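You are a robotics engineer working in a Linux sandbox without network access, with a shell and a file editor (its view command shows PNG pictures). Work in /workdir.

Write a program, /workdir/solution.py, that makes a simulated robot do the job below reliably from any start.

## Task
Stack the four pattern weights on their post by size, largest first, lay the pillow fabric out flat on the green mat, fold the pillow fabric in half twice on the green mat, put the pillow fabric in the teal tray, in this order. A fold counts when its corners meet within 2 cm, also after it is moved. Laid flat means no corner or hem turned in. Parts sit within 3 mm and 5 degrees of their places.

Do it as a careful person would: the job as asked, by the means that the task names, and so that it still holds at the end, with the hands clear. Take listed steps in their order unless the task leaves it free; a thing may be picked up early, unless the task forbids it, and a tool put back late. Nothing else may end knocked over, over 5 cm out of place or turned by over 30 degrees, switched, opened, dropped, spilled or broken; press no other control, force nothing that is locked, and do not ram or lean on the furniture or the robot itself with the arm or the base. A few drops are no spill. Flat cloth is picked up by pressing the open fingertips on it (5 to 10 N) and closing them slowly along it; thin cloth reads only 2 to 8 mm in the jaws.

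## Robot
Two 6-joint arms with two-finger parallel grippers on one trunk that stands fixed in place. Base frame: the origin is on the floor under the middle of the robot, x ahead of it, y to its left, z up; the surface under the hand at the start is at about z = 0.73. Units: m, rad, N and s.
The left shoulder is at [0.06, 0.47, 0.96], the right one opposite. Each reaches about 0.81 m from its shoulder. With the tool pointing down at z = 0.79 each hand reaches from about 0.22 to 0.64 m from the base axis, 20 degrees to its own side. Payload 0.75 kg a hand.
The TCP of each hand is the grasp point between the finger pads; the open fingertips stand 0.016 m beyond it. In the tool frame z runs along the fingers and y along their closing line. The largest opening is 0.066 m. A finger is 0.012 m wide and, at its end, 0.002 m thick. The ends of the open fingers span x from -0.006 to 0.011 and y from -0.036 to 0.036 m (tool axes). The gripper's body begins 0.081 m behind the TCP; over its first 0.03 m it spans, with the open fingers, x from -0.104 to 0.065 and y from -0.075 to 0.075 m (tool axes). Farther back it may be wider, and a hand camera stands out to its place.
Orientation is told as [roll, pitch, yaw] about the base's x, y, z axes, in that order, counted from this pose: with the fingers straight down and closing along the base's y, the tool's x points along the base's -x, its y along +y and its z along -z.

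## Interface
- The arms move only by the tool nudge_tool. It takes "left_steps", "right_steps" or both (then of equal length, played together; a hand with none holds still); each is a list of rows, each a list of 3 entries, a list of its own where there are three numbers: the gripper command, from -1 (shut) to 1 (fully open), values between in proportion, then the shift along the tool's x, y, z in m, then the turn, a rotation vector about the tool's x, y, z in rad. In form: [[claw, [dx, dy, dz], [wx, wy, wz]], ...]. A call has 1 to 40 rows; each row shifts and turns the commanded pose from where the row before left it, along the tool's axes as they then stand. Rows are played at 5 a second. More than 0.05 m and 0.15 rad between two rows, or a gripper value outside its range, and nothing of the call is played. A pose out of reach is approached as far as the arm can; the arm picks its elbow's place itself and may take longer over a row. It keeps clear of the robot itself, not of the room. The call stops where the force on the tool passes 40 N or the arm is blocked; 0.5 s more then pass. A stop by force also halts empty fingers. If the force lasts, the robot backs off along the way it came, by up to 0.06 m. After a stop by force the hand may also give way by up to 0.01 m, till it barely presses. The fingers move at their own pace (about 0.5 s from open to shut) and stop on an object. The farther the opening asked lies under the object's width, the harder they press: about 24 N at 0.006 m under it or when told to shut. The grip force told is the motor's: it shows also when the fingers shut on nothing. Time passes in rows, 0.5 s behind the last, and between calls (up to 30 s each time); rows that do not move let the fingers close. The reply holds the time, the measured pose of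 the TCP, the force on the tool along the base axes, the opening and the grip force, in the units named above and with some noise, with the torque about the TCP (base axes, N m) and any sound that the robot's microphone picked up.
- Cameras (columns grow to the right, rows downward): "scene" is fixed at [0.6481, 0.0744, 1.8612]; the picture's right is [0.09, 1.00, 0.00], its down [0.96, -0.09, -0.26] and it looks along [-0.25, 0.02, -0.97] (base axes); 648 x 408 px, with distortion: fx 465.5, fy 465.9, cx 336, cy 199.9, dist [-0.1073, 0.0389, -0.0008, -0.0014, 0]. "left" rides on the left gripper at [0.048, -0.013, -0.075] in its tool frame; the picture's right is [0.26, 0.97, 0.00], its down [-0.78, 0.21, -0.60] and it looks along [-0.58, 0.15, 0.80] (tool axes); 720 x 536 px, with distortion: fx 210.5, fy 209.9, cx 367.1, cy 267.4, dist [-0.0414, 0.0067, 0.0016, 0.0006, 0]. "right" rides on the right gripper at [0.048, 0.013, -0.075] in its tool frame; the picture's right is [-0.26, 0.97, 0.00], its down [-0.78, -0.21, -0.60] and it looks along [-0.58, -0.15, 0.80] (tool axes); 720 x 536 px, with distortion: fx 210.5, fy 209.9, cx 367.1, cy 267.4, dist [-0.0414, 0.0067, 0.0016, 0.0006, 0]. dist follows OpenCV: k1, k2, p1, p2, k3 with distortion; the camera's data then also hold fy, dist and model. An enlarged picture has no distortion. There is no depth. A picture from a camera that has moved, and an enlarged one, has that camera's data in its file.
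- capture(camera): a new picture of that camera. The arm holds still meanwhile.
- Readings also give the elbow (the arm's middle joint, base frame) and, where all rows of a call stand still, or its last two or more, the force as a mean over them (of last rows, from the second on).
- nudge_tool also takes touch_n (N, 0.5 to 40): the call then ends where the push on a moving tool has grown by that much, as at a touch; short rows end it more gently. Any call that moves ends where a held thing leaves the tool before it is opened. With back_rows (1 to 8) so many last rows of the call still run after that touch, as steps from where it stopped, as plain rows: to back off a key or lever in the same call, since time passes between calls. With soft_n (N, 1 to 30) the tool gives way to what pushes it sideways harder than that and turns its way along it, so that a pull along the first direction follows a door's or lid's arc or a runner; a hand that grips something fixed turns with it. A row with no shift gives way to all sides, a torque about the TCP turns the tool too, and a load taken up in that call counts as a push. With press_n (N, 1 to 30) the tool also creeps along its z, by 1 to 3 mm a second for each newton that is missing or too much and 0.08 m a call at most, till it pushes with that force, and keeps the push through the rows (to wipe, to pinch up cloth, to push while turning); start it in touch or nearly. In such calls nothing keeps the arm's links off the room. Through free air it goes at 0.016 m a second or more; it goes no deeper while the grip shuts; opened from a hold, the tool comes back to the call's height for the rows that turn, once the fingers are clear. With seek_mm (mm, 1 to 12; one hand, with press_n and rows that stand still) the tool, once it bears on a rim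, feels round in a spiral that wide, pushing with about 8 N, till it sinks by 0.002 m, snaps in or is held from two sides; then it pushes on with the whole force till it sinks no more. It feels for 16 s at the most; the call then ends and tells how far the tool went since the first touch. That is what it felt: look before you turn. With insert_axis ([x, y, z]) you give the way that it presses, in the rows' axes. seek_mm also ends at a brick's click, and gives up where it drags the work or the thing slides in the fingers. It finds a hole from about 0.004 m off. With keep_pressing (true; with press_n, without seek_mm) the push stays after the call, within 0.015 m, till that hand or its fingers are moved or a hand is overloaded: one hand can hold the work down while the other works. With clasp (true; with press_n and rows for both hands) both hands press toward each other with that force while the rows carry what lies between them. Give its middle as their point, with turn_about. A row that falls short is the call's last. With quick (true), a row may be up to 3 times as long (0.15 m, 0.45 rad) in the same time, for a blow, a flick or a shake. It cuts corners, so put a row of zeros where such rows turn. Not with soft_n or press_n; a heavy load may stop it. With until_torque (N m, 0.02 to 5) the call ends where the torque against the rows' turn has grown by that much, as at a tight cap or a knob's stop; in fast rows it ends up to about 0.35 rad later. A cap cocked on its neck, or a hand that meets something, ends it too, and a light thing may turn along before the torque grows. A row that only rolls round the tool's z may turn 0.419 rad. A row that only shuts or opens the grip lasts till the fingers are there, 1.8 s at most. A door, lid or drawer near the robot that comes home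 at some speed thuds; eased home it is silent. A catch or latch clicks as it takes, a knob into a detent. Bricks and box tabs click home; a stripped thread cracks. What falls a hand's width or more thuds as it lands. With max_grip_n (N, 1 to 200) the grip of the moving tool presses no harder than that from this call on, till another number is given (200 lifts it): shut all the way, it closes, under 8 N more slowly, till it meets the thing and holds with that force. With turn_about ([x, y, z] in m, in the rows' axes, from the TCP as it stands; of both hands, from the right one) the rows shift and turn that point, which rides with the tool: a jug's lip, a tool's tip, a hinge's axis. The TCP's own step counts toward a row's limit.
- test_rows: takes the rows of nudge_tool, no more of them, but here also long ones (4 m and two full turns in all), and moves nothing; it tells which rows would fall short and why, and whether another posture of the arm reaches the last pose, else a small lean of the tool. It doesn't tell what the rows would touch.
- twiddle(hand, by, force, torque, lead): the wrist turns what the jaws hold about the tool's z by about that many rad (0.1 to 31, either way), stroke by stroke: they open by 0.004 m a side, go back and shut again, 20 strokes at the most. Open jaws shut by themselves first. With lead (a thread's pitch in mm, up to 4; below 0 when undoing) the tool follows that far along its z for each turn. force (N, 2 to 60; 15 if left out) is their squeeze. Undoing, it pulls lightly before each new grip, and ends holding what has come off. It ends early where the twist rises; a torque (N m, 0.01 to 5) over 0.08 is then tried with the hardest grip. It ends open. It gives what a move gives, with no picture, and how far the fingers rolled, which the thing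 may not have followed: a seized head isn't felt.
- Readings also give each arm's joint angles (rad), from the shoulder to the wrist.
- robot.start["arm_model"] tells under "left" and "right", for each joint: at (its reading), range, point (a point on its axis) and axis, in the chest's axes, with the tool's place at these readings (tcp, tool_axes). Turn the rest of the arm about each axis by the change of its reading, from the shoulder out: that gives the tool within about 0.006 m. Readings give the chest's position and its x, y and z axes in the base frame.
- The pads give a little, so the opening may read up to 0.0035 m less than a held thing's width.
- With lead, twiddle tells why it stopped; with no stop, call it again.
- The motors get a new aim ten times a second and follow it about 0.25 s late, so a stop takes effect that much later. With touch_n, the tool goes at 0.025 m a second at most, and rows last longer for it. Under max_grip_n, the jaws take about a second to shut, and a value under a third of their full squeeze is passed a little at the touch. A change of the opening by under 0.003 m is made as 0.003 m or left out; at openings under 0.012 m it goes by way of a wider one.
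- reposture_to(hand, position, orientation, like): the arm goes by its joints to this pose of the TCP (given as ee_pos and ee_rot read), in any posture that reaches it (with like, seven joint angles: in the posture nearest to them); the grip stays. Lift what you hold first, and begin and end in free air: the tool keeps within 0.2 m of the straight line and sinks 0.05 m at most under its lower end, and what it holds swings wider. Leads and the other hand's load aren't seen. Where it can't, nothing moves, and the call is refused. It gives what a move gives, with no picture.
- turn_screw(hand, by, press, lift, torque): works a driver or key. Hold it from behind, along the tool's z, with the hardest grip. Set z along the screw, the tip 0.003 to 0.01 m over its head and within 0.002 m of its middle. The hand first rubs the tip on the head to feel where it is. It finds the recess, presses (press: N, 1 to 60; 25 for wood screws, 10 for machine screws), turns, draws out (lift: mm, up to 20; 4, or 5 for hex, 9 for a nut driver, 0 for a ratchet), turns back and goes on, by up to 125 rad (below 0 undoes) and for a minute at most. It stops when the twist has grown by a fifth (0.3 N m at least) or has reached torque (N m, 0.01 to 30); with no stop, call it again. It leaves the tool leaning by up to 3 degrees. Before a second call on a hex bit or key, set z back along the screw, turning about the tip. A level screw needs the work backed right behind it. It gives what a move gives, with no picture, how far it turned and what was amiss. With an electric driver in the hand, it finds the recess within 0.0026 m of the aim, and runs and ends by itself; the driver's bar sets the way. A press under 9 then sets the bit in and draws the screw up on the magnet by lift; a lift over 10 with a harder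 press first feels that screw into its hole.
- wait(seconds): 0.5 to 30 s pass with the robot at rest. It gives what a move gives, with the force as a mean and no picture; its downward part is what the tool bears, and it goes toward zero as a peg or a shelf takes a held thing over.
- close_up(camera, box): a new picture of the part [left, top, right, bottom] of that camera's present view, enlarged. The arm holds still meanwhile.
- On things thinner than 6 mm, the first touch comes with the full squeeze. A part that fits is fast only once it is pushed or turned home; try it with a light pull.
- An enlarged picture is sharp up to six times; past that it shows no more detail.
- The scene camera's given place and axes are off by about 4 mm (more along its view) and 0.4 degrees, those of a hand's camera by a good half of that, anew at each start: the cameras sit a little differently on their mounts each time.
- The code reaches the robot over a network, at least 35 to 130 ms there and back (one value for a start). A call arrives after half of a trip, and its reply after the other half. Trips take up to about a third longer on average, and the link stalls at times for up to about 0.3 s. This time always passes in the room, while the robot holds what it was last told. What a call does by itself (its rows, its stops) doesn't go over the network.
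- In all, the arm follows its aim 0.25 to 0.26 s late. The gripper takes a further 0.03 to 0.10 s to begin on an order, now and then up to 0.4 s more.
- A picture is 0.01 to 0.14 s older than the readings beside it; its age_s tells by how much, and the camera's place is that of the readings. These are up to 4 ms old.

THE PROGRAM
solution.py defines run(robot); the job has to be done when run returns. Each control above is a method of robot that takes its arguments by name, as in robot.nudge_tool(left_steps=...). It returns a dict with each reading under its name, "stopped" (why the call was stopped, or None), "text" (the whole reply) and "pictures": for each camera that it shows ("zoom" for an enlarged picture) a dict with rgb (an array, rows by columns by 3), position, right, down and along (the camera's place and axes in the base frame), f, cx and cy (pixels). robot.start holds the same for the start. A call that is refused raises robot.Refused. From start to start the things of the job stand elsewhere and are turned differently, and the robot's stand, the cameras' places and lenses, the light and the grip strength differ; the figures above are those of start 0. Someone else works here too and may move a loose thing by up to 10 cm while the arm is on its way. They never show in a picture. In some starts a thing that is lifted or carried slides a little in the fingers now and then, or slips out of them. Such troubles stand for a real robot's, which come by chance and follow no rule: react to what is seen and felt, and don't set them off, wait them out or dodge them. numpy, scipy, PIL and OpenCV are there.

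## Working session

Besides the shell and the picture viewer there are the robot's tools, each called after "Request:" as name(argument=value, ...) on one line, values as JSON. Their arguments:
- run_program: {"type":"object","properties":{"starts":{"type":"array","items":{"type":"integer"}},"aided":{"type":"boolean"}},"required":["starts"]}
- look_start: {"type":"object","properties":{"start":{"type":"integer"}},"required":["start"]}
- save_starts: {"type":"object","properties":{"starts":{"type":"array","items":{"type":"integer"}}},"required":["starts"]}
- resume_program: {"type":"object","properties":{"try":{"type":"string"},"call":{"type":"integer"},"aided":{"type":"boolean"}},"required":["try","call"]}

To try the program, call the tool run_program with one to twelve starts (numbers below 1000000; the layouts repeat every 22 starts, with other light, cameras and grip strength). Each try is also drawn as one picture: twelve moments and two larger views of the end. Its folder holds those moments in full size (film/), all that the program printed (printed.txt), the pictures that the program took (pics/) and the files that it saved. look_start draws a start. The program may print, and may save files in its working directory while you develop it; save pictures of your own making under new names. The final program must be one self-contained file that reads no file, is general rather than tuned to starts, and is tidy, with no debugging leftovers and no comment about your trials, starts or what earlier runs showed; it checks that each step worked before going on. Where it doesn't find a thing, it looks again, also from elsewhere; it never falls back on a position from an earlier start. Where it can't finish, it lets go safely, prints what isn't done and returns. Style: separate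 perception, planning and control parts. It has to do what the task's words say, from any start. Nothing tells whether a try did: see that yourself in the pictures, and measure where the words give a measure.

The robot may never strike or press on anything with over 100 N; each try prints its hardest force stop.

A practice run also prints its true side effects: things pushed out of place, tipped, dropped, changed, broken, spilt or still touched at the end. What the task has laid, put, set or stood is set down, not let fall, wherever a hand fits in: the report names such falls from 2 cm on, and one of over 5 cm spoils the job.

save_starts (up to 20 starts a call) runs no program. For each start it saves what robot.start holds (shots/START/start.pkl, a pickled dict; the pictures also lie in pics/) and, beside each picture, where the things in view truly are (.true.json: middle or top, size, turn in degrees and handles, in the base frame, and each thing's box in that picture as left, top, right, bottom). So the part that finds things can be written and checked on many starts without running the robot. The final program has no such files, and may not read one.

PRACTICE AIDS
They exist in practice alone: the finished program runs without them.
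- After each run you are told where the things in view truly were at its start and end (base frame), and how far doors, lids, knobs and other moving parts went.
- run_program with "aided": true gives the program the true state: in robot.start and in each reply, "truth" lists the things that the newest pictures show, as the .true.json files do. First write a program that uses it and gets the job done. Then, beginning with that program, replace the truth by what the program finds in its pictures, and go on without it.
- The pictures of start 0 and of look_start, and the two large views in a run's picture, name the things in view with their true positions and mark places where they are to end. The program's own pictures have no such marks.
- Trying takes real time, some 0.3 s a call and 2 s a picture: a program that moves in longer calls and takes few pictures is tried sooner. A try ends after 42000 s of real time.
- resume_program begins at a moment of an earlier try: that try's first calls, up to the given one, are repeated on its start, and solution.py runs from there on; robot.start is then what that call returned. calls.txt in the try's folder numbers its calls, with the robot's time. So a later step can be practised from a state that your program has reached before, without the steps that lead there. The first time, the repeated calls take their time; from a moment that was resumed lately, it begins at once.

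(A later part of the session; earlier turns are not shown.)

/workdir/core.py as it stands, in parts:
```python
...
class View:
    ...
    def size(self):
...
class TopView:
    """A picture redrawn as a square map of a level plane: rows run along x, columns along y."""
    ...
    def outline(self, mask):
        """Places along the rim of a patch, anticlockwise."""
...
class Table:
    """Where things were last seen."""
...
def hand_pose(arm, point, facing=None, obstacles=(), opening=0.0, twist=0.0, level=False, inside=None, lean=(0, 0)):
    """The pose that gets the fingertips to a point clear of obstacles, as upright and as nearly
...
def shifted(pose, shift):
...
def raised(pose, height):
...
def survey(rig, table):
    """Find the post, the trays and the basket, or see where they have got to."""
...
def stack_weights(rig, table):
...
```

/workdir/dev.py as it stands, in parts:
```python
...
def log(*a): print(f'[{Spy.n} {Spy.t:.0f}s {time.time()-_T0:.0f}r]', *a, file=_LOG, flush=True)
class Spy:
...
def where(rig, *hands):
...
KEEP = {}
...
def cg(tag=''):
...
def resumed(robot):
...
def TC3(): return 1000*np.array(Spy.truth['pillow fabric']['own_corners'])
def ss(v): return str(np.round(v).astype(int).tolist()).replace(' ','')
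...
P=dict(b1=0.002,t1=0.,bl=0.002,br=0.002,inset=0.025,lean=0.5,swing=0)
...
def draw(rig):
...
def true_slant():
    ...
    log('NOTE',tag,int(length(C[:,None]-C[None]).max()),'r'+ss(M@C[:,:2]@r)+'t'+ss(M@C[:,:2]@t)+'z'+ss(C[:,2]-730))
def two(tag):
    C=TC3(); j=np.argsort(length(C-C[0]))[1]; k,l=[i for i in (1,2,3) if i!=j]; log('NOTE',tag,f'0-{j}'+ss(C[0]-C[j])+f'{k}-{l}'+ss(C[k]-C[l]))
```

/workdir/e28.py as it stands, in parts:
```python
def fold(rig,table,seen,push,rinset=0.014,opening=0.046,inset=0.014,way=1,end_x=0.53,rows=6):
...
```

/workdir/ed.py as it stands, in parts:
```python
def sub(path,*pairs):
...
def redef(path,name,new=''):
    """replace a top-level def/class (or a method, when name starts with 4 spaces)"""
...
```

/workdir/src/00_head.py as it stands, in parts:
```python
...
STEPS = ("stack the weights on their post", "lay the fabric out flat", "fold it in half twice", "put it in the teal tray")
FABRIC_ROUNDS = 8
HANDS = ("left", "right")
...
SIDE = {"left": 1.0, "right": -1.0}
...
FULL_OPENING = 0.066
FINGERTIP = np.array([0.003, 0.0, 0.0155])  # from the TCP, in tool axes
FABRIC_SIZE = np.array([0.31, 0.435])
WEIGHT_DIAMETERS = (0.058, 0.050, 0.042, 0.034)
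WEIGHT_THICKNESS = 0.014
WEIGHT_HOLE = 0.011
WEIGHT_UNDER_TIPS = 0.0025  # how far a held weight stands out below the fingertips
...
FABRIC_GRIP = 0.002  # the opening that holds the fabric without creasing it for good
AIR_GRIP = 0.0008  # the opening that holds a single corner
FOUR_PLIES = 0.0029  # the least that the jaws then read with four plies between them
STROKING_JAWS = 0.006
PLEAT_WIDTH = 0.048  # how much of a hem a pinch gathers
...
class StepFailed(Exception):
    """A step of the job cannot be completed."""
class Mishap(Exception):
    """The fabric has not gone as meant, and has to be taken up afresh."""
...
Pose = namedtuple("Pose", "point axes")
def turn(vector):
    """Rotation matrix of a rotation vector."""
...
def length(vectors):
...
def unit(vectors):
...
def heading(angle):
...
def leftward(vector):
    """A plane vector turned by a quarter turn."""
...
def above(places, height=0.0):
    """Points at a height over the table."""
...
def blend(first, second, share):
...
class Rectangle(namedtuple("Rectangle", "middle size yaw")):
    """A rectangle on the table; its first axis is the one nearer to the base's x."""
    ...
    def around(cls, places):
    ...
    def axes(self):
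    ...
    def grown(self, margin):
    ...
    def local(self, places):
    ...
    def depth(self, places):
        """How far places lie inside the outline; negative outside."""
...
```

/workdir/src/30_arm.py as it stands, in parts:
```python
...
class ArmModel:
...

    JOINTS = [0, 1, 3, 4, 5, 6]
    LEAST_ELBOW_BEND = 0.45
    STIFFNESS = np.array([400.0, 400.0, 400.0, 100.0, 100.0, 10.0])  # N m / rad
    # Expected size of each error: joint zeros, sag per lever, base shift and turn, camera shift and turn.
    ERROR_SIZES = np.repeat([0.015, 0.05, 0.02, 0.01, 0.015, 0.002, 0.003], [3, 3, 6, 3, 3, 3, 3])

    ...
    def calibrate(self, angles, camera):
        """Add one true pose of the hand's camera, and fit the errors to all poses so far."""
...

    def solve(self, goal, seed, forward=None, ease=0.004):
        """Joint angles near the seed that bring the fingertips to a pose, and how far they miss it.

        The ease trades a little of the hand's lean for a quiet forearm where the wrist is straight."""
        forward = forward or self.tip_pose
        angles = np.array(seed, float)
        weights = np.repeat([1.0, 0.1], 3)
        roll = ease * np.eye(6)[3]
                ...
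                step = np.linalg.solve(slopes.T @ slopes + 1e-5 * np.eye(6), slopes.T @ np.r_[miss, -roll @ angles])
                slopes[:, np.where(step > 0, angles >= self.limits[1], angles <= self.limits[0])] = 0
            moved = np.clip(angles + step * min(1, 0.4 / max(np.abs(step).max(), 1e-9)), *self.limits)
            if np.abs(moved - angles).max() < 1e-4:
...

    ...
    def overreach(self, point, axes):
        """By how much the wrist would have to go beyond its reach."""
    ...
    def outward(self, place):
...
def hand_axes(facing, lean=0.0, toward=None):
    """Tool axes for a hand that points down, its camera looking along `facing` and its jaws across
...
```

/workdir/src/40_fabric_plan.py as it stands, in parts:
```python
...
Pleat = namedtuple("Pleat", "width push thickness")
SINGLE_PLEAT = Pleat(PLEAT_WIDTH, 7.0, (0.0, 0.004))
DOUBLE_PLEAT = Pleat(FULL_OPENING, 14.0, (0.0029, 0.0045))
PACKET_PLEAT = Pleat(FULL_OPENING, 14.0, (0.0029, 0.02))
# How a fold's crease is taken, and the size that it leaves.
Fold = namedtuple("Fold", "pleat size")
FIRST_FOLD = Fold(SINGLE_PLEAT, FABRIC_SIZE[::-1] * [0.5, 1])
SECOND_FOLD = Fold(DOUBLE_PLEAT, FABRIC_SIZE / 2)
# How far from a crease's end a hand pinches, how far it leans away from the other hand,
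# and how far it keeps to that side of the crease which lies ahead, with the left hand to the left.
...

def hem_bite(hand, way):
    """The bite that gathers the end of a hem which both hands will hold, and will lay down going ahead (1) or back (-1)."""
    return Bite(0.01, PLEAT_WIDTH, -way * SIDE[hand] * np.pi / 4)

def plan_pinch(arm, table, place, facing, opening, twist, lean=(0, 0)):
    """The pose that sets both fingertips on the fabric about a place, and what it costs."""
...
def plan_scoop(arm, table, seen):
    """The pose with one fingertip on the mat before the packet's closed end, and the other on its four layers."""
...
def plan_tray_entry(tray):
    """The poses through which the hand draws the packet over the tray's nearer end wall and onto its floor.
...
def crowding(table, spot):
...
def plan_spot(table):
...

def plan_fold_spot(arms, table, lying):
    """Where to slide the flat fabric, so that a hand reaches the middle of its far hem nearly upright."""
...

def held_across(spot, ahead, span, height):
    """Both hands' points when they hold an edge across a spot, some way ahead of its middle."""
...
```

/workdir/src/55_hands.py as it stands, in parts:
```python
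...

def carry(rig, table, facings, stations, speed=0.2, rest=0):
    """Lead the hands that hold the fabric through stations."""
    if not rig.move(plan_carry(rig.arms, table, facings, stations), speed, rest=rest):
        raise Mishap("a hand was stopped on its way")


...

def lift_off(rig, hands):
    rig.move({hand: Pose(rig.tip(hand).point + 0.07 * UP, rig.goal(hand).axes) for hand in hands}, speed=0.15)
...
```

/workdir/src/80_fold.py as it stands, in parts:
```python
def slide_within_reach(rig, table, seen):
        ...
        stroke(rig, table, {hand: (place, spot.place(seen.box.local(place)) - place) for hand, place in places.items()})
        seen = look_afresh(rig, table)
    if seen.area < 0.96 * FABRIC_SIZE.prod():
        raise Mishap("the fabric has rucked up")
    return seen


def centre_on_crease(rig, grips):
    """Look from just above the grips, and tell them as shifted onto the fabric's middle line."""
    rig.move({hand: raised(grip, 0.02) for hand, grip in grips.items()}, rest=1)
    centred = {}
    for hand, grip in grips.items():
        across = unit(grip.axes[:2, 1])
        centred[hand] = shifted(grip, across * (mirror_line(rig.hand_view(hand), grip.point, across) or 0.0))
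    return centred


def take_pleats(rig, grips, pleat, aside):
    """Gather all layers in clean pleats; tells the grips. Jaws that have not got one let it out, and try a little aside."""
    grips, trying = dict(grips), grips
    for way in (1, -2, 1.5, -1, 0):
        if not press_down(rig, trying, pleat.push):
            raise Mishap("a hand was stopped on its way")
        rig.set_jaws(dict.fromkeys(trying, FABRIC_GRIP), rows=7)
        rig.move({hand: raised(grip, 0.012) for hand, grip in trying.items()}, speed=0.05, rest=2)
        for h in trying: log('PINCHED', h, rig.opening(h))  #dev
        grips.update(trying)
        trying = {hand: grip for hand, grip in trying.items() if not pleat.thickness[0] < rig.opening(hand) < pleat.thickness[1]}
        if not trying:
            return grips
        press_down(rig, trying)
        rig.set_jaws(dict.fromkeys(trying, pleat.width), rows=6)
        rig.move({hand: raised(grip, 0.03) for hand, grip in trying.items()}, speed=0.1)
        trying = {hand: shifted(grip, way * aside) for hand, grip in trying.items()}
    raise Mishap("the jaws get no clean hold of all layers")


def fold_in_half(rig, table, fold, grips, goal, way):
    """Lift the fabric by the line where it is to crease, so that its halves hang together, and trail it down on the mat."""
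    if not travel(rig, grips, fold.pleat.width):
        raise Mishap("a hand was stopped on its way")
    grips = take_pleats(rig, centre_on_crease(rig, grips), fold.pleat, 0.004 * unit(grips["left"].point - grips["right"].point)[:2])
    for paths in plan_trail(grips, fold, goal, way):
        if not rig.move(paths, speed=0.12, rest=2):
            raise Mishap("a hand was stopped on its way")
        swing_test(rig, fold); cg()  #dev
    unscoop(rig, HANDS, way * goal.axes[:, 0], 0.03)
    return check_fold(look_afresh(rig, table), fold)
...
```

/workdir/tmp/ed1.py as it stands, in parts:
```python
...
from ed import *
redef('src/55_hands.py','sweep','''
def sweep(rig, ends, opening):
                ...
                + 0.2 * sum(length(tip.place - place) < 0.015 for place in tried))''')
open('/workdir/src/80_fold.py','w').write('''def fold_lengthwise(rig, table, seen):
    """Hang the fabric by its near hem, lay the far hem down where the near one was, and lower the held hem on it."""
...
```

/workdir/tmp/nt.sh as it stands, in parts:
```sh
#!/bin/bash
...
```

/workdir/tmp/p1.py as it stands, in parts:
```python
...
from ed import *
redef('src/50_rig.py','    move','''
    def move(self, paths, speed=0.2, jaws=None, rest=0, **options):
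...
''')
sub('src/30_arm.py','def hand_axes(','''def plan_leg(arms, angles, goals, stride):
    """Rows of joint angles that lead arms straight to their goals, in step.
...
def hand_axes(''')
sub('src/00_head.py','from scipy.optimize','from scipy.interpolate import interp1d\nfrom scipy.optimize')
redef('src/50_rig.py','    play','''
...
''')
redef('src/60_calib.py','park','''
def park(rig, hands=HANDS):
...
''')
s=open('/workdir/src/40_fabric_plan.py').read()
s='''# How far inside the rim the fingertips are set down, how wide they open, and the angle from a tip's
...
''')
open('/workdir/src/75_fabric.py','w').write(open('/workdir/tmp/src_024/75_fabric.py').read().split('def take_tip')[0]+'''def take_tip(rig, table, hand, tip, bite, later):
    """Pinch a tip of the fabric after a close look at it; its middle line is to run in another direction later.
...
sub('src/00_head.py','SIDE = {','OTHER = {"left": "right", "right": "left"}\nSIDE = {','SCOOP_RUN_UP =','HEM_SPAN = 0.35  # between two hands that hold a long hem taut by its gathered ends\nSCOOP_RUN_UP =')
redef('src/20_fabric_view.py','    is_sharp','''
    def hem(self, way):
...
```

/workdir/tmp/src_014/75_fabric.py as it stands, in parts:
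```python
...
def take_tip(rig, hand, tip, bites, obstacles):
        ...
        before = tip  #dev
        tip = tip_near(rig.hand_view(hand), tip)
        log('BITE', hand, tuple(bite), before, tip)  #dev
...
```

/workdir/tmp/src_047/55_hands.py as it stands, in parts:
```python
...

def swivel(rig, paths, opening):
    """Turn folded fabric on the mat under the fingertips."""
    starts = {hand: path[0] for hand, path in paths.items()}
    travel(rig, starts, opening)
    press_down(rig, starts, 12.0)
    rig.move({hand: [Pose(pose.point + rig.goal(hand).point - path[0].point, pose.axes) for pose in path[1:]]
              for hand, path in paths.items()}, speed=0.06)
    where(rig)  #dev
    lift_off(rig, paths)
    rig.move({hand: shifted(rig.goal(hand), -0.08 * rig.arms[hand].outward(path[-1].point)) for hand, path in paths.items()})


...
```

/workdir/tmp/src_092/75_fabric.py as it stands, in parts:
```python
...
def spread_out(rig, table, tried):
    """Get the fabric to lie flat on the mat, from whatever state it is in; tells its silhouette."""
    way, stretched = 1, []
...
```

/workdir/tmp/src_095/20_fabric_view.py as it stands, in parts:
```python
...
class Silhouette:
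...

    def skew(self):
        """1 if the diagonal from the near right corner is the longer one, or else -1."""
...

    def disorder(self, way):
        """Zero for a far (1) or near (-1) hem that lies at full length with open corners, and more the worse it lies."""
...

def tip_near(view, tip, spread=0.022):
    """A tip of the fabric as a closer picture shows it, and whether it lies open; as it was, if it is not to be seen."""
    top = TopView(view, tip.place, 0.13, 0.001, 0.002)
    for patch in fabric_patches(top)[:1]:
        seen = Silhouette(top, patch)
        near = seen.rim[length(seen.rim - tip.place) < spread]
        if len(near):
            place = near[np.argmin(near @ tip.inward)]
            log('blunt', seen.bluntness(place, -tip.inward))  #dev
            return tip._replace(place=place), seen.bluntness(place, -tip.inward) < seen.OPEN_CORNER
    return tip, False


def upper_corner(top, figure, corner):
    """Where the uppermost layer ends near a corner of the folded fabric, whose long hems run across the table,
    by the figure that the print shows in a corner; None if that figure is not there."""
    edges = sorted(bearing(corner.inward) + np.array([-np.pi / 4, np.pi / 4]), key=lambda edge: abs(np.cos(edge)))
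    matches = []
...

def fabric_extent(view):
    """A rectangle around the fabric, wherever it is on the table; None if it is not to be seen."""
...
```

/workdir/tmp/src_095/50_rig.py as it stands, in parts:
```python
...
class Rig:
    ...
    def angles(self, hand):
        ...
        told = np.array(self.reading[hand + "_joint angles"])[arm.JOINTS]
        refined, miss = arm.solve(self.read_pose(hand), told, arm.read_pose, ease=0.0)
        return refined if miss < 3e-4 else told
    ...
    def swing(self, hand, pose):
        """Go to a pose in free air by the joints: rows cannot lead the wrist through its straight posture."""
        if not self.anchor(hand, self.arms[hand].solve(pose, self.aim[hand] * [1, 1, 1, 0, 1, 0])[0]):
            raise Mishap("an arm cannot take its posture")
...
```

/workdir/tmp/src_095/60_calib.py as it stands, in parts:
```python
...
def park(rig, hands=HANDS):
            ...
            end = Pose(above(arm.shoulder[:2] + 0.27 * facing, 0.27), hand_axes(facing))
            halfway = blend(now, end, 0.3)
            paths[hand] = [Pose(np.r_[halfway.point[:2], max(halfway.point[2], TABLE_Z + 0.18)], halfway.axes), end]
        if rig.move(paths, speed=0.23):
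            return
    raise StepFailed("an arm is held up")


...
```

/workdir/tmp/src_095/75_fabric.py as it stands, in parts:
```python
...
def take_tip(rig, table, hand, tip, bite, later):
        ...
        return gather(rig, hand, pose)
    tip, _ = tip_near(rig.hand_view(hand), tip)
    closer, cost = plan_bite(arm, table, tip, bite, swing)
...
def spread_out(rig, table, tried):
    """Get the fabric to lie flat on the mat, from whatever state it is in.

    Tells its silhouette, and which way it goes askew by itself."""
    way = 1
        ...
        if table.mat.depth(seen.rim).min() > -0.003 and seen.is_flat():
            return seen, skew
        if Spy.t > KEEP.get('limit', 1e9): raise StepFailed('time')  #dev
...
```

```bash
cd /workdir; cp -r src tmp/src_119; cat ed.py; python3 - <<'E'
from ed import *
import re
def cut(path,first,last):
    s=open(path).read(); a=s.index(first); b=s.index(last,a) if last else len(s); open(path,'w').write(s[:a]+s[b:])
H='src/00_head.py'; V='src/20_fabric_view.py'; A='src/30_arm.py'; F='src/40_fabric_plan.py'; R='src/50_rig.py'; N='src/55_hands.py'; C='src/60_calib.py'; B='src/75_fabric.py'; D='src/80_fold.py'
sub(H,"FOUR_PLIES = 0.0029  # the least that the jaws then read with four plies between them\n","",
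 "FABRIC_SIZE = np.array([0.31, 0.435])\n","FABRIC_SIZE = np.array([0.31, 0.435])\nSTRIP_SIZE = FABRIC_SIZE * [0.5, 1]  # folded once\nPACKET_SIZE = FABRIC_SIZE / 2  # folded twice\n")
# wrist guard
sub(A,'''    def solve(self, goal, seed, forward=None, ease=0.004):
        """Joint angles near the seed that bring the fingertips to a pose, and how far they miss it.

        The ease trades a little of the hand's lean for a quiet forearm where the wrist is straight."""
        forward = forward or self.tip_pose
        angles = np.array(seed, float)
''','''    def solve(self, goal, seed, forward=None, ease=0.004, bent=True):
        """Joint angles near the seed that bring the fingertips to a pose, and how far they miss it.

        Where the wrist gets straight, a little of the hand's lean is traded for a quiet forearm (ease)
        and for a wrist that stays bent to the seed's side (bent)."""
        forward = forward or self.tip_pose
        angles, limits = np.array(seed, float), self.limits.copy()
        if bent:
            limits[int(seed[4] < 0), 4] = np.copysign(self.LEAST_WRIST_BEND, seed[4])
''',"angles >= self.limits[1], angles <= self.limits[0]","angles >= limits[1], angles <= limits[0]","1e-9)), *self.limits)","1e-9)), *limits)",
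"    LEAST_ELBOW_BEND = 0.45\n","    LEAST_ELBOW_BEND = 0.45\n    LEAST_WRIST_BEND = 0.1\n")
sub(R,"arm.read_pose, ease=0.0)","arm.read_pose, ease=0.0, bent=False)","self.aim[hand] * [1, 1, 1, 0, 1, 0])[0])","self.aim[hand] * [1, 1, 1, 0, 1, 0], bent=False)[0])")
sub(C,'''            halfway = blend(now, end, 0.3)
''','''            halfway = blend(now, end, 0.3)
            if rig.aim[hand][4] < 0:
                rig.move({hand: Pose(np.maximum(now.point, above(now.point, 0.16)), now.axes)})
                rig.swing(hand, end)
                halfway = end
''')
# perception
cut(V,"def upper_corner(","def fabric_extent(")
cut(V,"    def skew(self):","    def disorder(")
redef(V,'tip_near','''def tip_near(view, tip, spread=0.022):
    """A tip of the fabric as a closer picture shows it; as it was, if it is not to be seen."""
    top = TopView(view, tip.place, 0.13, 0.001, 0.002)
    for patch in fabric_patches(top)[:1]:
        rim = Silhouette(top, patch).rim
        near = rim[length(rim - tip.place) < spread]
        if len(near):
            return tip._replace(place=near[np.argmin(near @ tip.inward)])
    return tip


def lower_layers_end(view, strip):
    """The side on which the lower layer stands out at the end of a strip that lies with its hems on the far side."""
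    ends = [corner.place for corner in strip.hem(1).values()]
    shift = mirror_line(view, np.mean(ends, axis=0) - 0.04 * strip.box.axes[:, 0], strip.box.axes[:, 1])
    return "left" if (shift or 0.0) < 0 else "right"
''')
sub(B,"tip, _ = tip_near(","tip = tip_near(",'''    """Get the fabric to lie flat on the mat, from whatever state it is in.

    Tells its silhouette, and which way it goes askew by itself."""''','''    """Get the fabric to lie flat on the mat, from whatever state it is in; tells its silhouette."""''',
'''        seen = look_afresh(rig, table)
        skew = seen.skew()
        seen, spot = smooth(rig, table, seen), plan_spot(table)''','''        seen, spot = smooth(rig, table, look_afresh(rig, table)), plan_spot(table)''',"return seen, skew","return seen")
# planning
cut(F,"# How a fold's crease is taken","\n\ndef hem_bite")
sub(F,'''SINGLE_PLEAT = Pleat(PLEAT_WIDTH, 7.0, (0.0, 0.004))
DOUBLE_PLEAT = Pleat(FULL_OPENING, 14.0, (0.0029, 0.0045))
''','''CREASE_PLEAT = Pleat(PLEAT_WIDTH, 7.0, (0.0020, 0.004))
END_PLEAT = Pleat(0.054, 8.0, (0.00215, 0.006))
''','''PACKET_PLEAT = Pleat(FULL_OPENING, 14.0, (0.0029, 0.02))
''','''PACKET_PLEAT = Pleat(FULL_OPENING, 14.0, (0.0029, 0.02))
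# At the strip's end: how far inside its open and its creased side the hands take it,
# and how far they lean away from each other.
END_INSET = {True: 0.014, False: 0.02}
END_LEAN = {"left": 0.3, "right": 0.45}
''')
s=open(F).read(); a=s.index("def plan_fold_spot("); b=s.index("def held_across(")
s=s[:a]+'''def plan_crease_grips(arms, table, seen):
    """The poses that pinch the flat fabric near the middles of its short hems."""
    middles = np.array([corner.place for corner in seen.corners()])[np.array([(2, 3), (0, 1)])].mean(1)
    grips = {}
    for hand, middle in zip(HANDS, middles):
        inward = SIDE[hand] * unit(middles[1] - middles[0])
        end = next(place for place in middle + np.arange(-0.03, 0.2, 0.001)[:, None] * inward if seen.depth(place) > 0)
        grips[hand], cost = plan_pinch(arms[hand], table, end + 0.03 * inward, inward, CREASE_PLEAT.width, 0.0)
        log('cost', cost, grips[hand].point, grips[hand].axes[:, 2])  #dev
        if cost > 10:
            raise Mishap("the crease is out of reach")
    return grips


def plan_trail(grips, ahead):
    """The poses through which two hands lift the fabric by its crease, and trail it down toward the robot:
    so far that both halves are drawn straight."""
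    middle = (grips["left"].point + grips["right"].point) / 2
    stations = [(0.0, 0.17), (0.135, 0.17), (0.12, 0.143), (0.05, 0.123), (0.0, 0.08), (-0.05, 0.02), (-0.12, 0.008)]
    paths = {hand: [] for hand in HANDS}
    for (way, height), (hand, grip) in product(stations, grips.items()):
        place = middle[:2] + way * ahead
        tilt = turn(-np.clip(3 * (place[0] - 0.47), 0, 0.7) * np.r_[leftward(ahead), 0])
        paths[hand].append(Pose(above(place, height) + 0.99 * (grip.point - middle), tilt @ grip.axes))
    return {hand: path[:2] for hand, path in paths.items()}, {hand: path[2:] for hand, path in paths.items()}


def turning_stages(table, lying, goal):
    """The places through which folded fabric is slid and turned to a goal, giving way sideways to what stands around."""
    stages = []
    for share in np.linspace(0, 1, 12):
        stage = Rectangle((1 - share) * lying.middle + share * goal.middle, lying.size, (1 - share) * lying.yaw + share * goal.yaw)
        room = min(share, 1 - share) * 0.2
        stages.append(min((stage._replace(middle=stage.middle + [0, aside]) for aside in np.linspace(-room, room, 21)),
                          key=lambda option: 30 * crowding(table, option) + length(option.middle - stage.middle)))
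    return stages


def plan_strip_turn(arms, table, lying, side):
    """The poses through which shut fingertips turn the strip, till the end that lay on one side points at the robot."""
    goal = Rectangle(np.array([0.492, 0.005 + table.mat.middle[1] / 4]), None, SIDE[side] * 1.59)
    paths = {hand: [] for hand in HANDS}
    for stage, hand in product(turning_stages(table, lying, goal), HANDS):
        place = stage.place((0.0, SIDE[hand] * (0.13 if hand == side else 0.095)))
        facing = heading(stage.yaw - goal.yaw / 2 - 0.75 * SIDE[hand])
        pose, _ = hand_pose(arms[hand], above(place, 0.002), facing, table.obstacles, STROKING_JAWS, lean=0.3 * arms[hand].outward(place))
        paths[hand].append(raised(pose, 0.005 * length(pose.axes[2, :2])))
    return paths


def plan_end_grips(seen, side):
    """The poses with one fingertip on the mat before the strip's near end and the other on both its layers,
    and the way along the strip. Its open side is given."""
    corners = seen.hem(-1)
    across = unit(corners["left"].place - corners["right"].place)
    ahead, grips = -leftward(across), {}
    for hand, corner in corners.items():
        inward = -SIDE[hand] * across
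        place = corner.place + END_INSET[hand == side] * inward
        edge = (seen.nearest(place + 0.004 * inward - 0.005 * ahead) - place) @ ahead
        grips[hand] = Pose(above(place + (edge + END_PLEAT.width / 2 - 0.006) * ahead, 0.0045),
                           turn(-0.05 * np.r_[across, 0]) @ hand_axes(across, END_LEAN[hand], inward))
    return grips, ahead


def plan_end_carry(arms, table, grips, middle, ahead, stations):
    """The poses through which both hands carry the strip's end. A station tells how far the end goes ahead of
    a place, how high it is, and how far the fingers point back, so that the end will fall forward."""
    across, half = leftward(ahead), 0.495 * length(grips["left"].point - grips["right"].point)
    paths = {hand: [] for hand in HANDS}
    for (way, height, tilt), hand in product(stations, HANDS):
        point = above(middle + way * ahead + SIDE[hand] * half * across, height)
        options = [Pose(point, turn(back * np.r_[across, 0]) @ hand_axes(across, END_LEAN[hand] + more, -SIDE[hand] * across))
                   for back in np.arange(tilt, -0.31, -0.05) for more in (0.0, 0.07, 0.14)]
        paths[hand].append(next((pose for pose in options if arms[hand].overreach(*pose) < -0.004), options[-1]))
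    return paths


def plan_end_place(lower, grips, side):
    """From the strip's far half: the middle of the place where its other end belongs, and the way along it."""
    corners = {hand: lower.tip_toward(np.array([1.0, SIDE[hand]])).place for hand in HANDS}
    across = unit(corners["left"] - corners["right"])
    half = 0.495 * length(grips["left"].point - grips["right"].point)
    return corners[side] - SIDE[side] * (END_INSET[True] + half) * across, -leftward(across)


def plan_packet_turn(arm, table, lying):
    """The poses through which the left hand's open fingertips turn the packet, till it lies before the tray
    with its closed end toward that."""
    tray, mat = table.vessels["teal tray"].outline, table.mat
    place = mat.place(np.clip(mat.local(tray.place((0.0, -0.34))), (-0.115, -0.13), (0.05, 0.13)))
    return [plan_pinch(arm, table, stage.middle, heading(stage.yaw - 0.2), FULL_OPENING, 0.0)[0]
            for stage in turning_stages(table, lying, Rectangle(place, None, tray.yaw - np.pi / 2))]


'''+s[b:]
open(F,'w').write(s)
redef(N,'swivel','''def swivel(rig, paths, opening):
    """Turn folded fabric on the mat under the fingertips."""
    starts = {hand: path[0] for hand, path in paths.items()}
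    if not (travel(rig, starts, opening) and press_down(rig, starts, 7.5)):
        raise Mishap("a hand was stopped on its way")
    rig.move({hand: [Pose(pose.point + rig.goal(hand).point - path[0].point, pose.axes) for pose in path[1:]]
              for hand, path in paths.items()}, speed=0.06)
    where(rig)  #dev
    lift_off(rig, paths)
    rig.move({hand: shifted(rig.goal(hand), -0.08 * rig.arms[hand].outward(path[-1].point)) for hand, path in paths.items()})
''')
open(D,'w').write('''def centre_on_crease(rig, grips):
    """Look from just above the grips, and tell them as shifted onto the fabric's middle line."""
    rig.move({hand: raised(grip, 0.02) for hand, grip in grips.items()}, rest=1)
    centred = {}
    for hand, grip in grips.items():
        across = unit(grip.axes[:2, 1])
        centred[hand] = shifted(grip, across * (mirror_line(rig.hand_view(hand), grip.point, across) or 0.0))
    return centred


def take_pleats(rig, grips, pleat, aside, follow=np.zeros(2)):
    """Gather all layers in clean pleats, while the hands follow the closing fingers by some shift; tells the grips.

    Jaws that have not got one let it out, and try a little aside."""
    held, trying = {}, grips
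    for way in (1, -2, 1.5, -1, 0):
        if not press_down(rig, trying, pleat.push):
            raise Mishap("a hand was stopped on its way")
        close_along(rig, trying, follow, FABRIC_GRIP)
        held.update({hand: shifted(grip, follow) for hand, grip in trying.items()})
        rig.move({hand: raised(held[hand], 0.012) for hand in trying}, speed=0.05, rest=2)
        for h in trying: log('PINCHED', h, rig.opening(h)); rig.hand_view(h)  #dev
        trying = {hand: grip for hand, grip in trying.items() if not pleat.thickness[0] < rig.opening(hand) < pleat.thickness[1]}
        if not trying:
            return held
        press_down(rig, {hand: held[hand] for hand in trying})
        close_along(rig, trying, -follow, pleat.width)
        rig.move({hand: raised(grip, 0.03) for hand, grip in trying.items()}, speed=0.1)
        trying = {hand: shifted(grip, way * aside) for hand, grip in trying.items()}
    raise Mishap("the jaws get no clean hold of all layers")


def check_fold(seen, size):
    cg('FOLD'); log('NOTE size', ss(1000 * (np.sort(seen.box.size) - size)), round(seen.area / size.prod(), 3))  #dev
    if np.abs(np.sort(seen.box.size) - size).max() > 0.04:
        raise Mishap("the fabric's corners do not meet")
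    return seen


def fold_lengthwise(rig, table, seen):
    """Lift the flat fabric by its middle line, so that its halves hang together, and trail it down as a strip."""
    grips, ahead = plan_crease_grips(rig.arms, table, seen), seen.box.axes[:, 0]
    if not travel(rig, grips, CREASE_PLEAT.width):
        raise Mishap("a hand was stopped on its way")
    grips = take_pleats(rig, centre_on_crease(rig, grips), CREASE_PLEAT, 0.004 * leftward(ahead))
    for paths in plan_trail(grips, ahead):
        lead(rig, paths, speed=0.12, rest=2)
    unscoop(rig, HANDS, -ahead, 0.03)
    return check_fold(look_afresh(rig, table), STRIP_SIZE)


def turn_strip(rig, table, seen):
    """Turn the strip so that the end at which its lower layer stands out is the near one: that layer
    will go round the outside of the next fold. Tells the silhouette, and on which side it then is open."""
    side = lower_layers_end(rig.scene_view(above(seen.box.grown(-0.03).corners)), seen)
    swivel(rig, plan_strip_turn(rig.arms, table, seen.box, side), STROKING_JAWS)
    two(side)  #dev
    return check_fold(look_afresh(rig, table), STRIP_SIZE), side


def fold_crosswise(rig, table, seen, side):
    """Take the strip's near end, draw the strip within reach by it, and lay it on the far end."""
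    grips, ahead = plan_end_grips(seen, side)
    if not travel(rig, grips, END_PLEAT.width):
        raise Mishap("a hand was stopped on its way")
    relate()  #dev
    grips = take_pleats(rig, grips, END_PLEAT, -0.002 * ahead, END_PLEAT.width / 2 * ahead)
    middle = (grips["left"].point + grips["right"].point)[:2] / 2
    back = max(0.28, table.mat.corners[:, 0].min() - 0.01) - middle[0]
    lead(rig, plan_end_carry(rig.arms, table, grips, middle, ahead, [(0.0, 0.03, 0.3), (back, 0.25, 0.3)]), speed=0.1, rest=2)
    middle, ahead = plan_end_place(look_at_fabric(rig, table), grips, side)

    def lay(stations, **options):
        lead(rig, plan_end_carry(rig.arms, table, grips, middle, ahead, stations), **options)
        shot(rig, side)  #dev

    lay([(-0.18, 0.19, 0.3), (-0.11, 0.14, 0.3), (-0.054, 0.06, 0.3), (-0.049, 0.022, 0.3)], speed=0.08, rest=1)
    # The rear fingers draw back to let the end spring open, then smooth it forward and press its corners down.
    lay([(-0.073, 0.024, 0.3)], speed=0.04, jaws=dict.fromkeys(HANDS, 0.05))
    lay([(-0.045, 0.02, 0.15), (-0.02, 0.014, 0.0), (0.011, 0.011, -0.05)], speed=0.04)
    press_down(rig, {hand: Pose(above(rig.goal(hand).point, 0.005), rig.goal(hand).axes) for hand in HANDS}, 12.0)
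    shot(rig, side)  #dev
    lift_off(rig, HANDS)
    return check_fold(look_afresh(rig, table), PACKET_SIZE)


def turn_packet(rig, table, seen):
    swivel(rig, {"left": plan_packet_turn(rig.arms["left"], table, seen.box)}, FULL_OPENING)
    return check_fold(look_afresh(rig, table), PACKET_SIZE)


def put_in_tray(rig, table, seen):
    """Take the packet by its closed end and draw it over the tray's wall, so that its layers stay lying on each other."""
    grips = {"left": plan_scoop(rig.arms["left"], table, seen)}
    travel(rig, grips, PACKET_PLEAT.width)
    take_pleats(rig, grips, PACKET_PLEAT, -0.004 * seen.box.axes[:, 1])
    survey(rig, table)
    tray = table.vessels["teal tray"].outline
    lead(rig, {"left": plan_tray_entry(tray)}, speed=0.08, rest=1)
    unscoop(rig, ["left"], tray.axes[:, 1], 0.04)
    seen = check_fold(look_afresh(rig, table), PACKET_SIZE)
    log('NOTE in', round(1000 * table.vessels["teal tray"].outline.depth(seen.rim).min()))  #dev
    if table.vessels["teal tray"].outline.depth(seen.rim).min() < -0.01:
        raise Mishap("the packet hangs over the tray's wall")


def put_fabric_away(rig, table, to_do):
    """Spread the fabric, fold it and put it in the tray; after a mishap it is taken up afresh."""
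    tried = []
    for _ in range(FABRIC_ROUNDS):
        try:
            to_do[:] = STEPS[1:]
            seen = spread_out(rig, table, tried)
            log('NOTE FLAT', round(Spy.t), true_slant()); draw(rig)  #dev
            to_do.pop(0)
            seen = fold_crosswise(rig, table, *turn_strip(rig, table, fold_lengthwise(rig, table, seen)))
            to_do.pop(0)
            put_in_tray(rig, table, turn_packet(rig, table, seen))
            if Spy.t < KEEP.get('again', 0): continue  #dev
            return to_do.pop(0)
        except Mishap as mishap:
            log('NOTE MISHAP', mishap)  #dev
            trouble = str(mishap)
            set_down(rig, table)
    raise StepFailed(trouble)


def run(robot):
    rig, to_do = Rig(robot), list(STEPS)
    try:
        table = Table(calibrate(rig))
        park(rig)
        survey(rig, table)
        stack_weights(rig, table)
        put_fabric_away(rig, table, to_do)
    except StepFailed as trouble:
        print(f"Stopped, as {trouble}. Not done: {'; '.join(to_do)}.")
''')
sub(N,'''def carry(rig, table, facings, stations, speed=0.2, rest=0):
    """Lead the hands that hold the fabric through stations."""
    if not rig.move(plan_carry(rig.arms, table, facings, stations), speed, rest=rest):
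        raise Mishap("a hand was stopped on its way")
''','''def lead(rig, paths, **options):
    """Move hands that have the fabric; a stop on the way is a mishap."""
    if not rig.move(paths, **options):
        raise Mishap("a hand was stopped on its way")


def carry(rig, table, facings, stations, speed=0.2, rest=0):
    """Lead the hands that hold the fabric through stations."""
    lead(rig, plan_carry(rig.arms, table, facings, stations), speed=speed, rest=rest)
''','''def lift_off(''','''def close_along(rig, hands, shift, opening):
    """Open or shut the jaws slowly, while the hands go along the table by some shift."""
    rig.move({hand: [shifted(rig.goal(hand), share * shift) for share in np.linspace(0, 1, 9)[1:]] for hand in hands},
             jaws=dict.fromkeys(hands, opening))


def lift_off(''')
open('dev.py','a').write('''
def relate():
    if not Spy.truth: return
    C=TC3(); k=np.argsort(C[:,0]); mv=sorted(k[:2],key=lambda i:C[i,2]); low=mv[0]; st=sorted(k[2:],key=lambda i:abs(i-low)==2)
    KEEP['rel']=[(st[1],st[0]),(mv[1],st[0]),(mv[0],st[0])]; log('NOTE near',ss(C[mv[0]]-C[mv[1]]))
def shot(rig,h):
    if not Spy.truth: return
    rig.hand_view(h); C=TC3(); log('NOTE',*[ss(C[a]-C[b]) for a,b in KEEP['rel'][1:]])
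''')
sub('dev.py',"def two(tag):\n","def two(tag):\n    if not Spy.truth: return\n")
open('e67.py','w').write('''def s1(rig,table,seen): seen,KEEP['side']=turn_strip(rig,table,seen); return seen
STAGES=[fold_lengthwise,s1,lambda r,t,s:fold_crosswise(r,t,s,KEEP['side']),turn_packet,put_in_tray]
def main(robot):
    rig,table=resumed(robot); P.update(V.get('P',{})); log('NOTE',str(V).replace("'",'').replace(' ','')); seen=look_afresh(rig,table); KEEP.update(V.get('keep',{}))
    for k in range(V.get('from',0),V.get('to',5)):
        seen=STAGES[k](rig,table,seen); log('NOTE at',Spy.n)
''')
E
./v.sh e67.py "{}" 069_start7:134
```

```text
def sub(path,*pairs):
    path='/workdir/'+path; s=open(path).read()
    for a,b in zip(pairs[::2],pairs[1::2]):
        assert s.count(a)==1,(path,s.count(a),a); s=s.replace(a,b)
    open(path,'w').write(s)
def redef(path,name,new=''):
    """replace a top-level def/class (or a method, when name starts with 4 spaces)"""
    import re
    path='/workdir/'+path; s=open(path).read(); ind=name[:len(name)-len(name.lstrip())]; name=name.strip()
    m=re.search(rf'^{ind}(def|class) {name}\b.*?(?=^ {{0,{len(ind)}}}\S|\Z)',s,re.S|re.M); assert m,name
    new=new.strip('\n'); tail=m.group(0)[len(m.group(0).rstrip('\n')):]
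    open(path,'w').write(s[:m.start()]+(new+tail if new else '')+s[m.end():])
```

Request:
resume_program(try="069_start7", call=134, aided=true)

```text
start 7: the program ran to its end; ended at 327 s after 87 calls; force stops 0; side effects: none; picture: runs/120_start7/film.png
truly, at the start (base frame, m): weight post middle [0.573, -0.366, 0.772], turned 131.0 degrees; large pattern weight middle [0.403, -0.447, 0.744], turned -94.0 degrees; medium pattern weight middle [0.324, -0.37, 0.744], turned 111.0 degrees; small pattern weight middle [0.325, -0.443, 0.744], turned 1.0 degrees; tiny pattern weight middle [0.408, -0.371, 0.744], turned -94.0 degrees; pillow fabric middle [0.65, 0.318, 0.753], its own corners [[0.746, 0.395, 0.745], [0.574, 0.422, 0.739], [0.54, 0.251, 0.739], [0.741, 0.222, 0.747]], 27% lying open; green mat top [0.475, -0.025, 0.73], turned 90.0 degrees; fabric tray top [0.394, 0.366, 0.734], turned -94.0 degrees; pattern weight tray middle [0.358, -0.414, 0.736], turned -94.0 degrees; teal tray middle [0.394, 0.366, 0.75], turned -94.0 degrees; remnant basket middle [0.65, 0.315, 0.76], turned -100.0 degrees
truly, at the end (base frame, m): weight post middle [0.573, -0.366, 0.772], turned 131.0 degrees; large pattern weight middle [0.403, -0.447, 0.744], turned -94.0 degrees; medium pattern weight middle [0.324, -0.37, 0.744], turned 111.0 degrees; small pattern weight middle [0.325, -0.443, 0.744], turned 1.0 degrees; tiny pattern weight middle [0.408, -0.371, 0.744], turned -94.0 degrees; pillow fabric middle [0.387, 0.367, 0.74], its own corners [[0.304, 0.31, 0.762], [0.305, 0.277, 0.735], [0.295, 0.28, 0.735], [0.293, 0.273, 0.735]], 27% lying open; green mat top [0.475, -0.025, 0.73], turned 90.0 degrees; fabric tray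 top [0.394, 0.366, 0.734], turned -94.0 degrees; teal tray middle [0.394, 0.366, 0.75], turned -94.0 degrees; pattern weight tray middle [0.358, -0.414, 0.736], turned -94.0 degrees
```

```bash
cd /workdir; bash tmp/nt.sh 120; R=0.15 python3 tmp/hv.py 120 6 7:150-300
```

```text
== 120_start7
136 {}|143 axis 0.89 0 -0.04|144 axis 0.77 0 -0.04|147 Pl0.0027|148 Pr0.0023|150 STOP (left hand): LT|160 FOLD[0,-437,0][3,-439,2]|160 size [18,16] 1.045|160 at 160|161 axis 0.7 7 -0.04|167 right 0-3[-9,0,-2]1-2[-12,1,0]|171 FOLD[-419,-12,0][-422,-11,2]|171 size [16,0] 1.03|171 at 171|172 near [-9,0,-2]|177 Pr0.0025|178 Pl0.0047|184 [-27,5,44] [-38,3,15]|186 [-10,6,47] [-32,-4,34]|188 [-14,16,49] [-31,2,35]|191 [-11,14,48] [-31,2,35]|196 FOLD[22,[-5,-3,15],[-9,0,1],[3,0,1],[12,2,1]]|196 size [18,4] 1.063|196 at 196|207 FOLD[23,[-2,6,15],[2,9,1],[0,-3,1],[1,-12,1]]|207 size [17,7] 1.076|207 at 207|212 Pl0.0051|221 FOLD[47,[5,25,32],[6,-8,5],[-4,-5,5],[-6,-12,5]]|221 size [20,6] 1.065|221 in 3|221 at 221|
```

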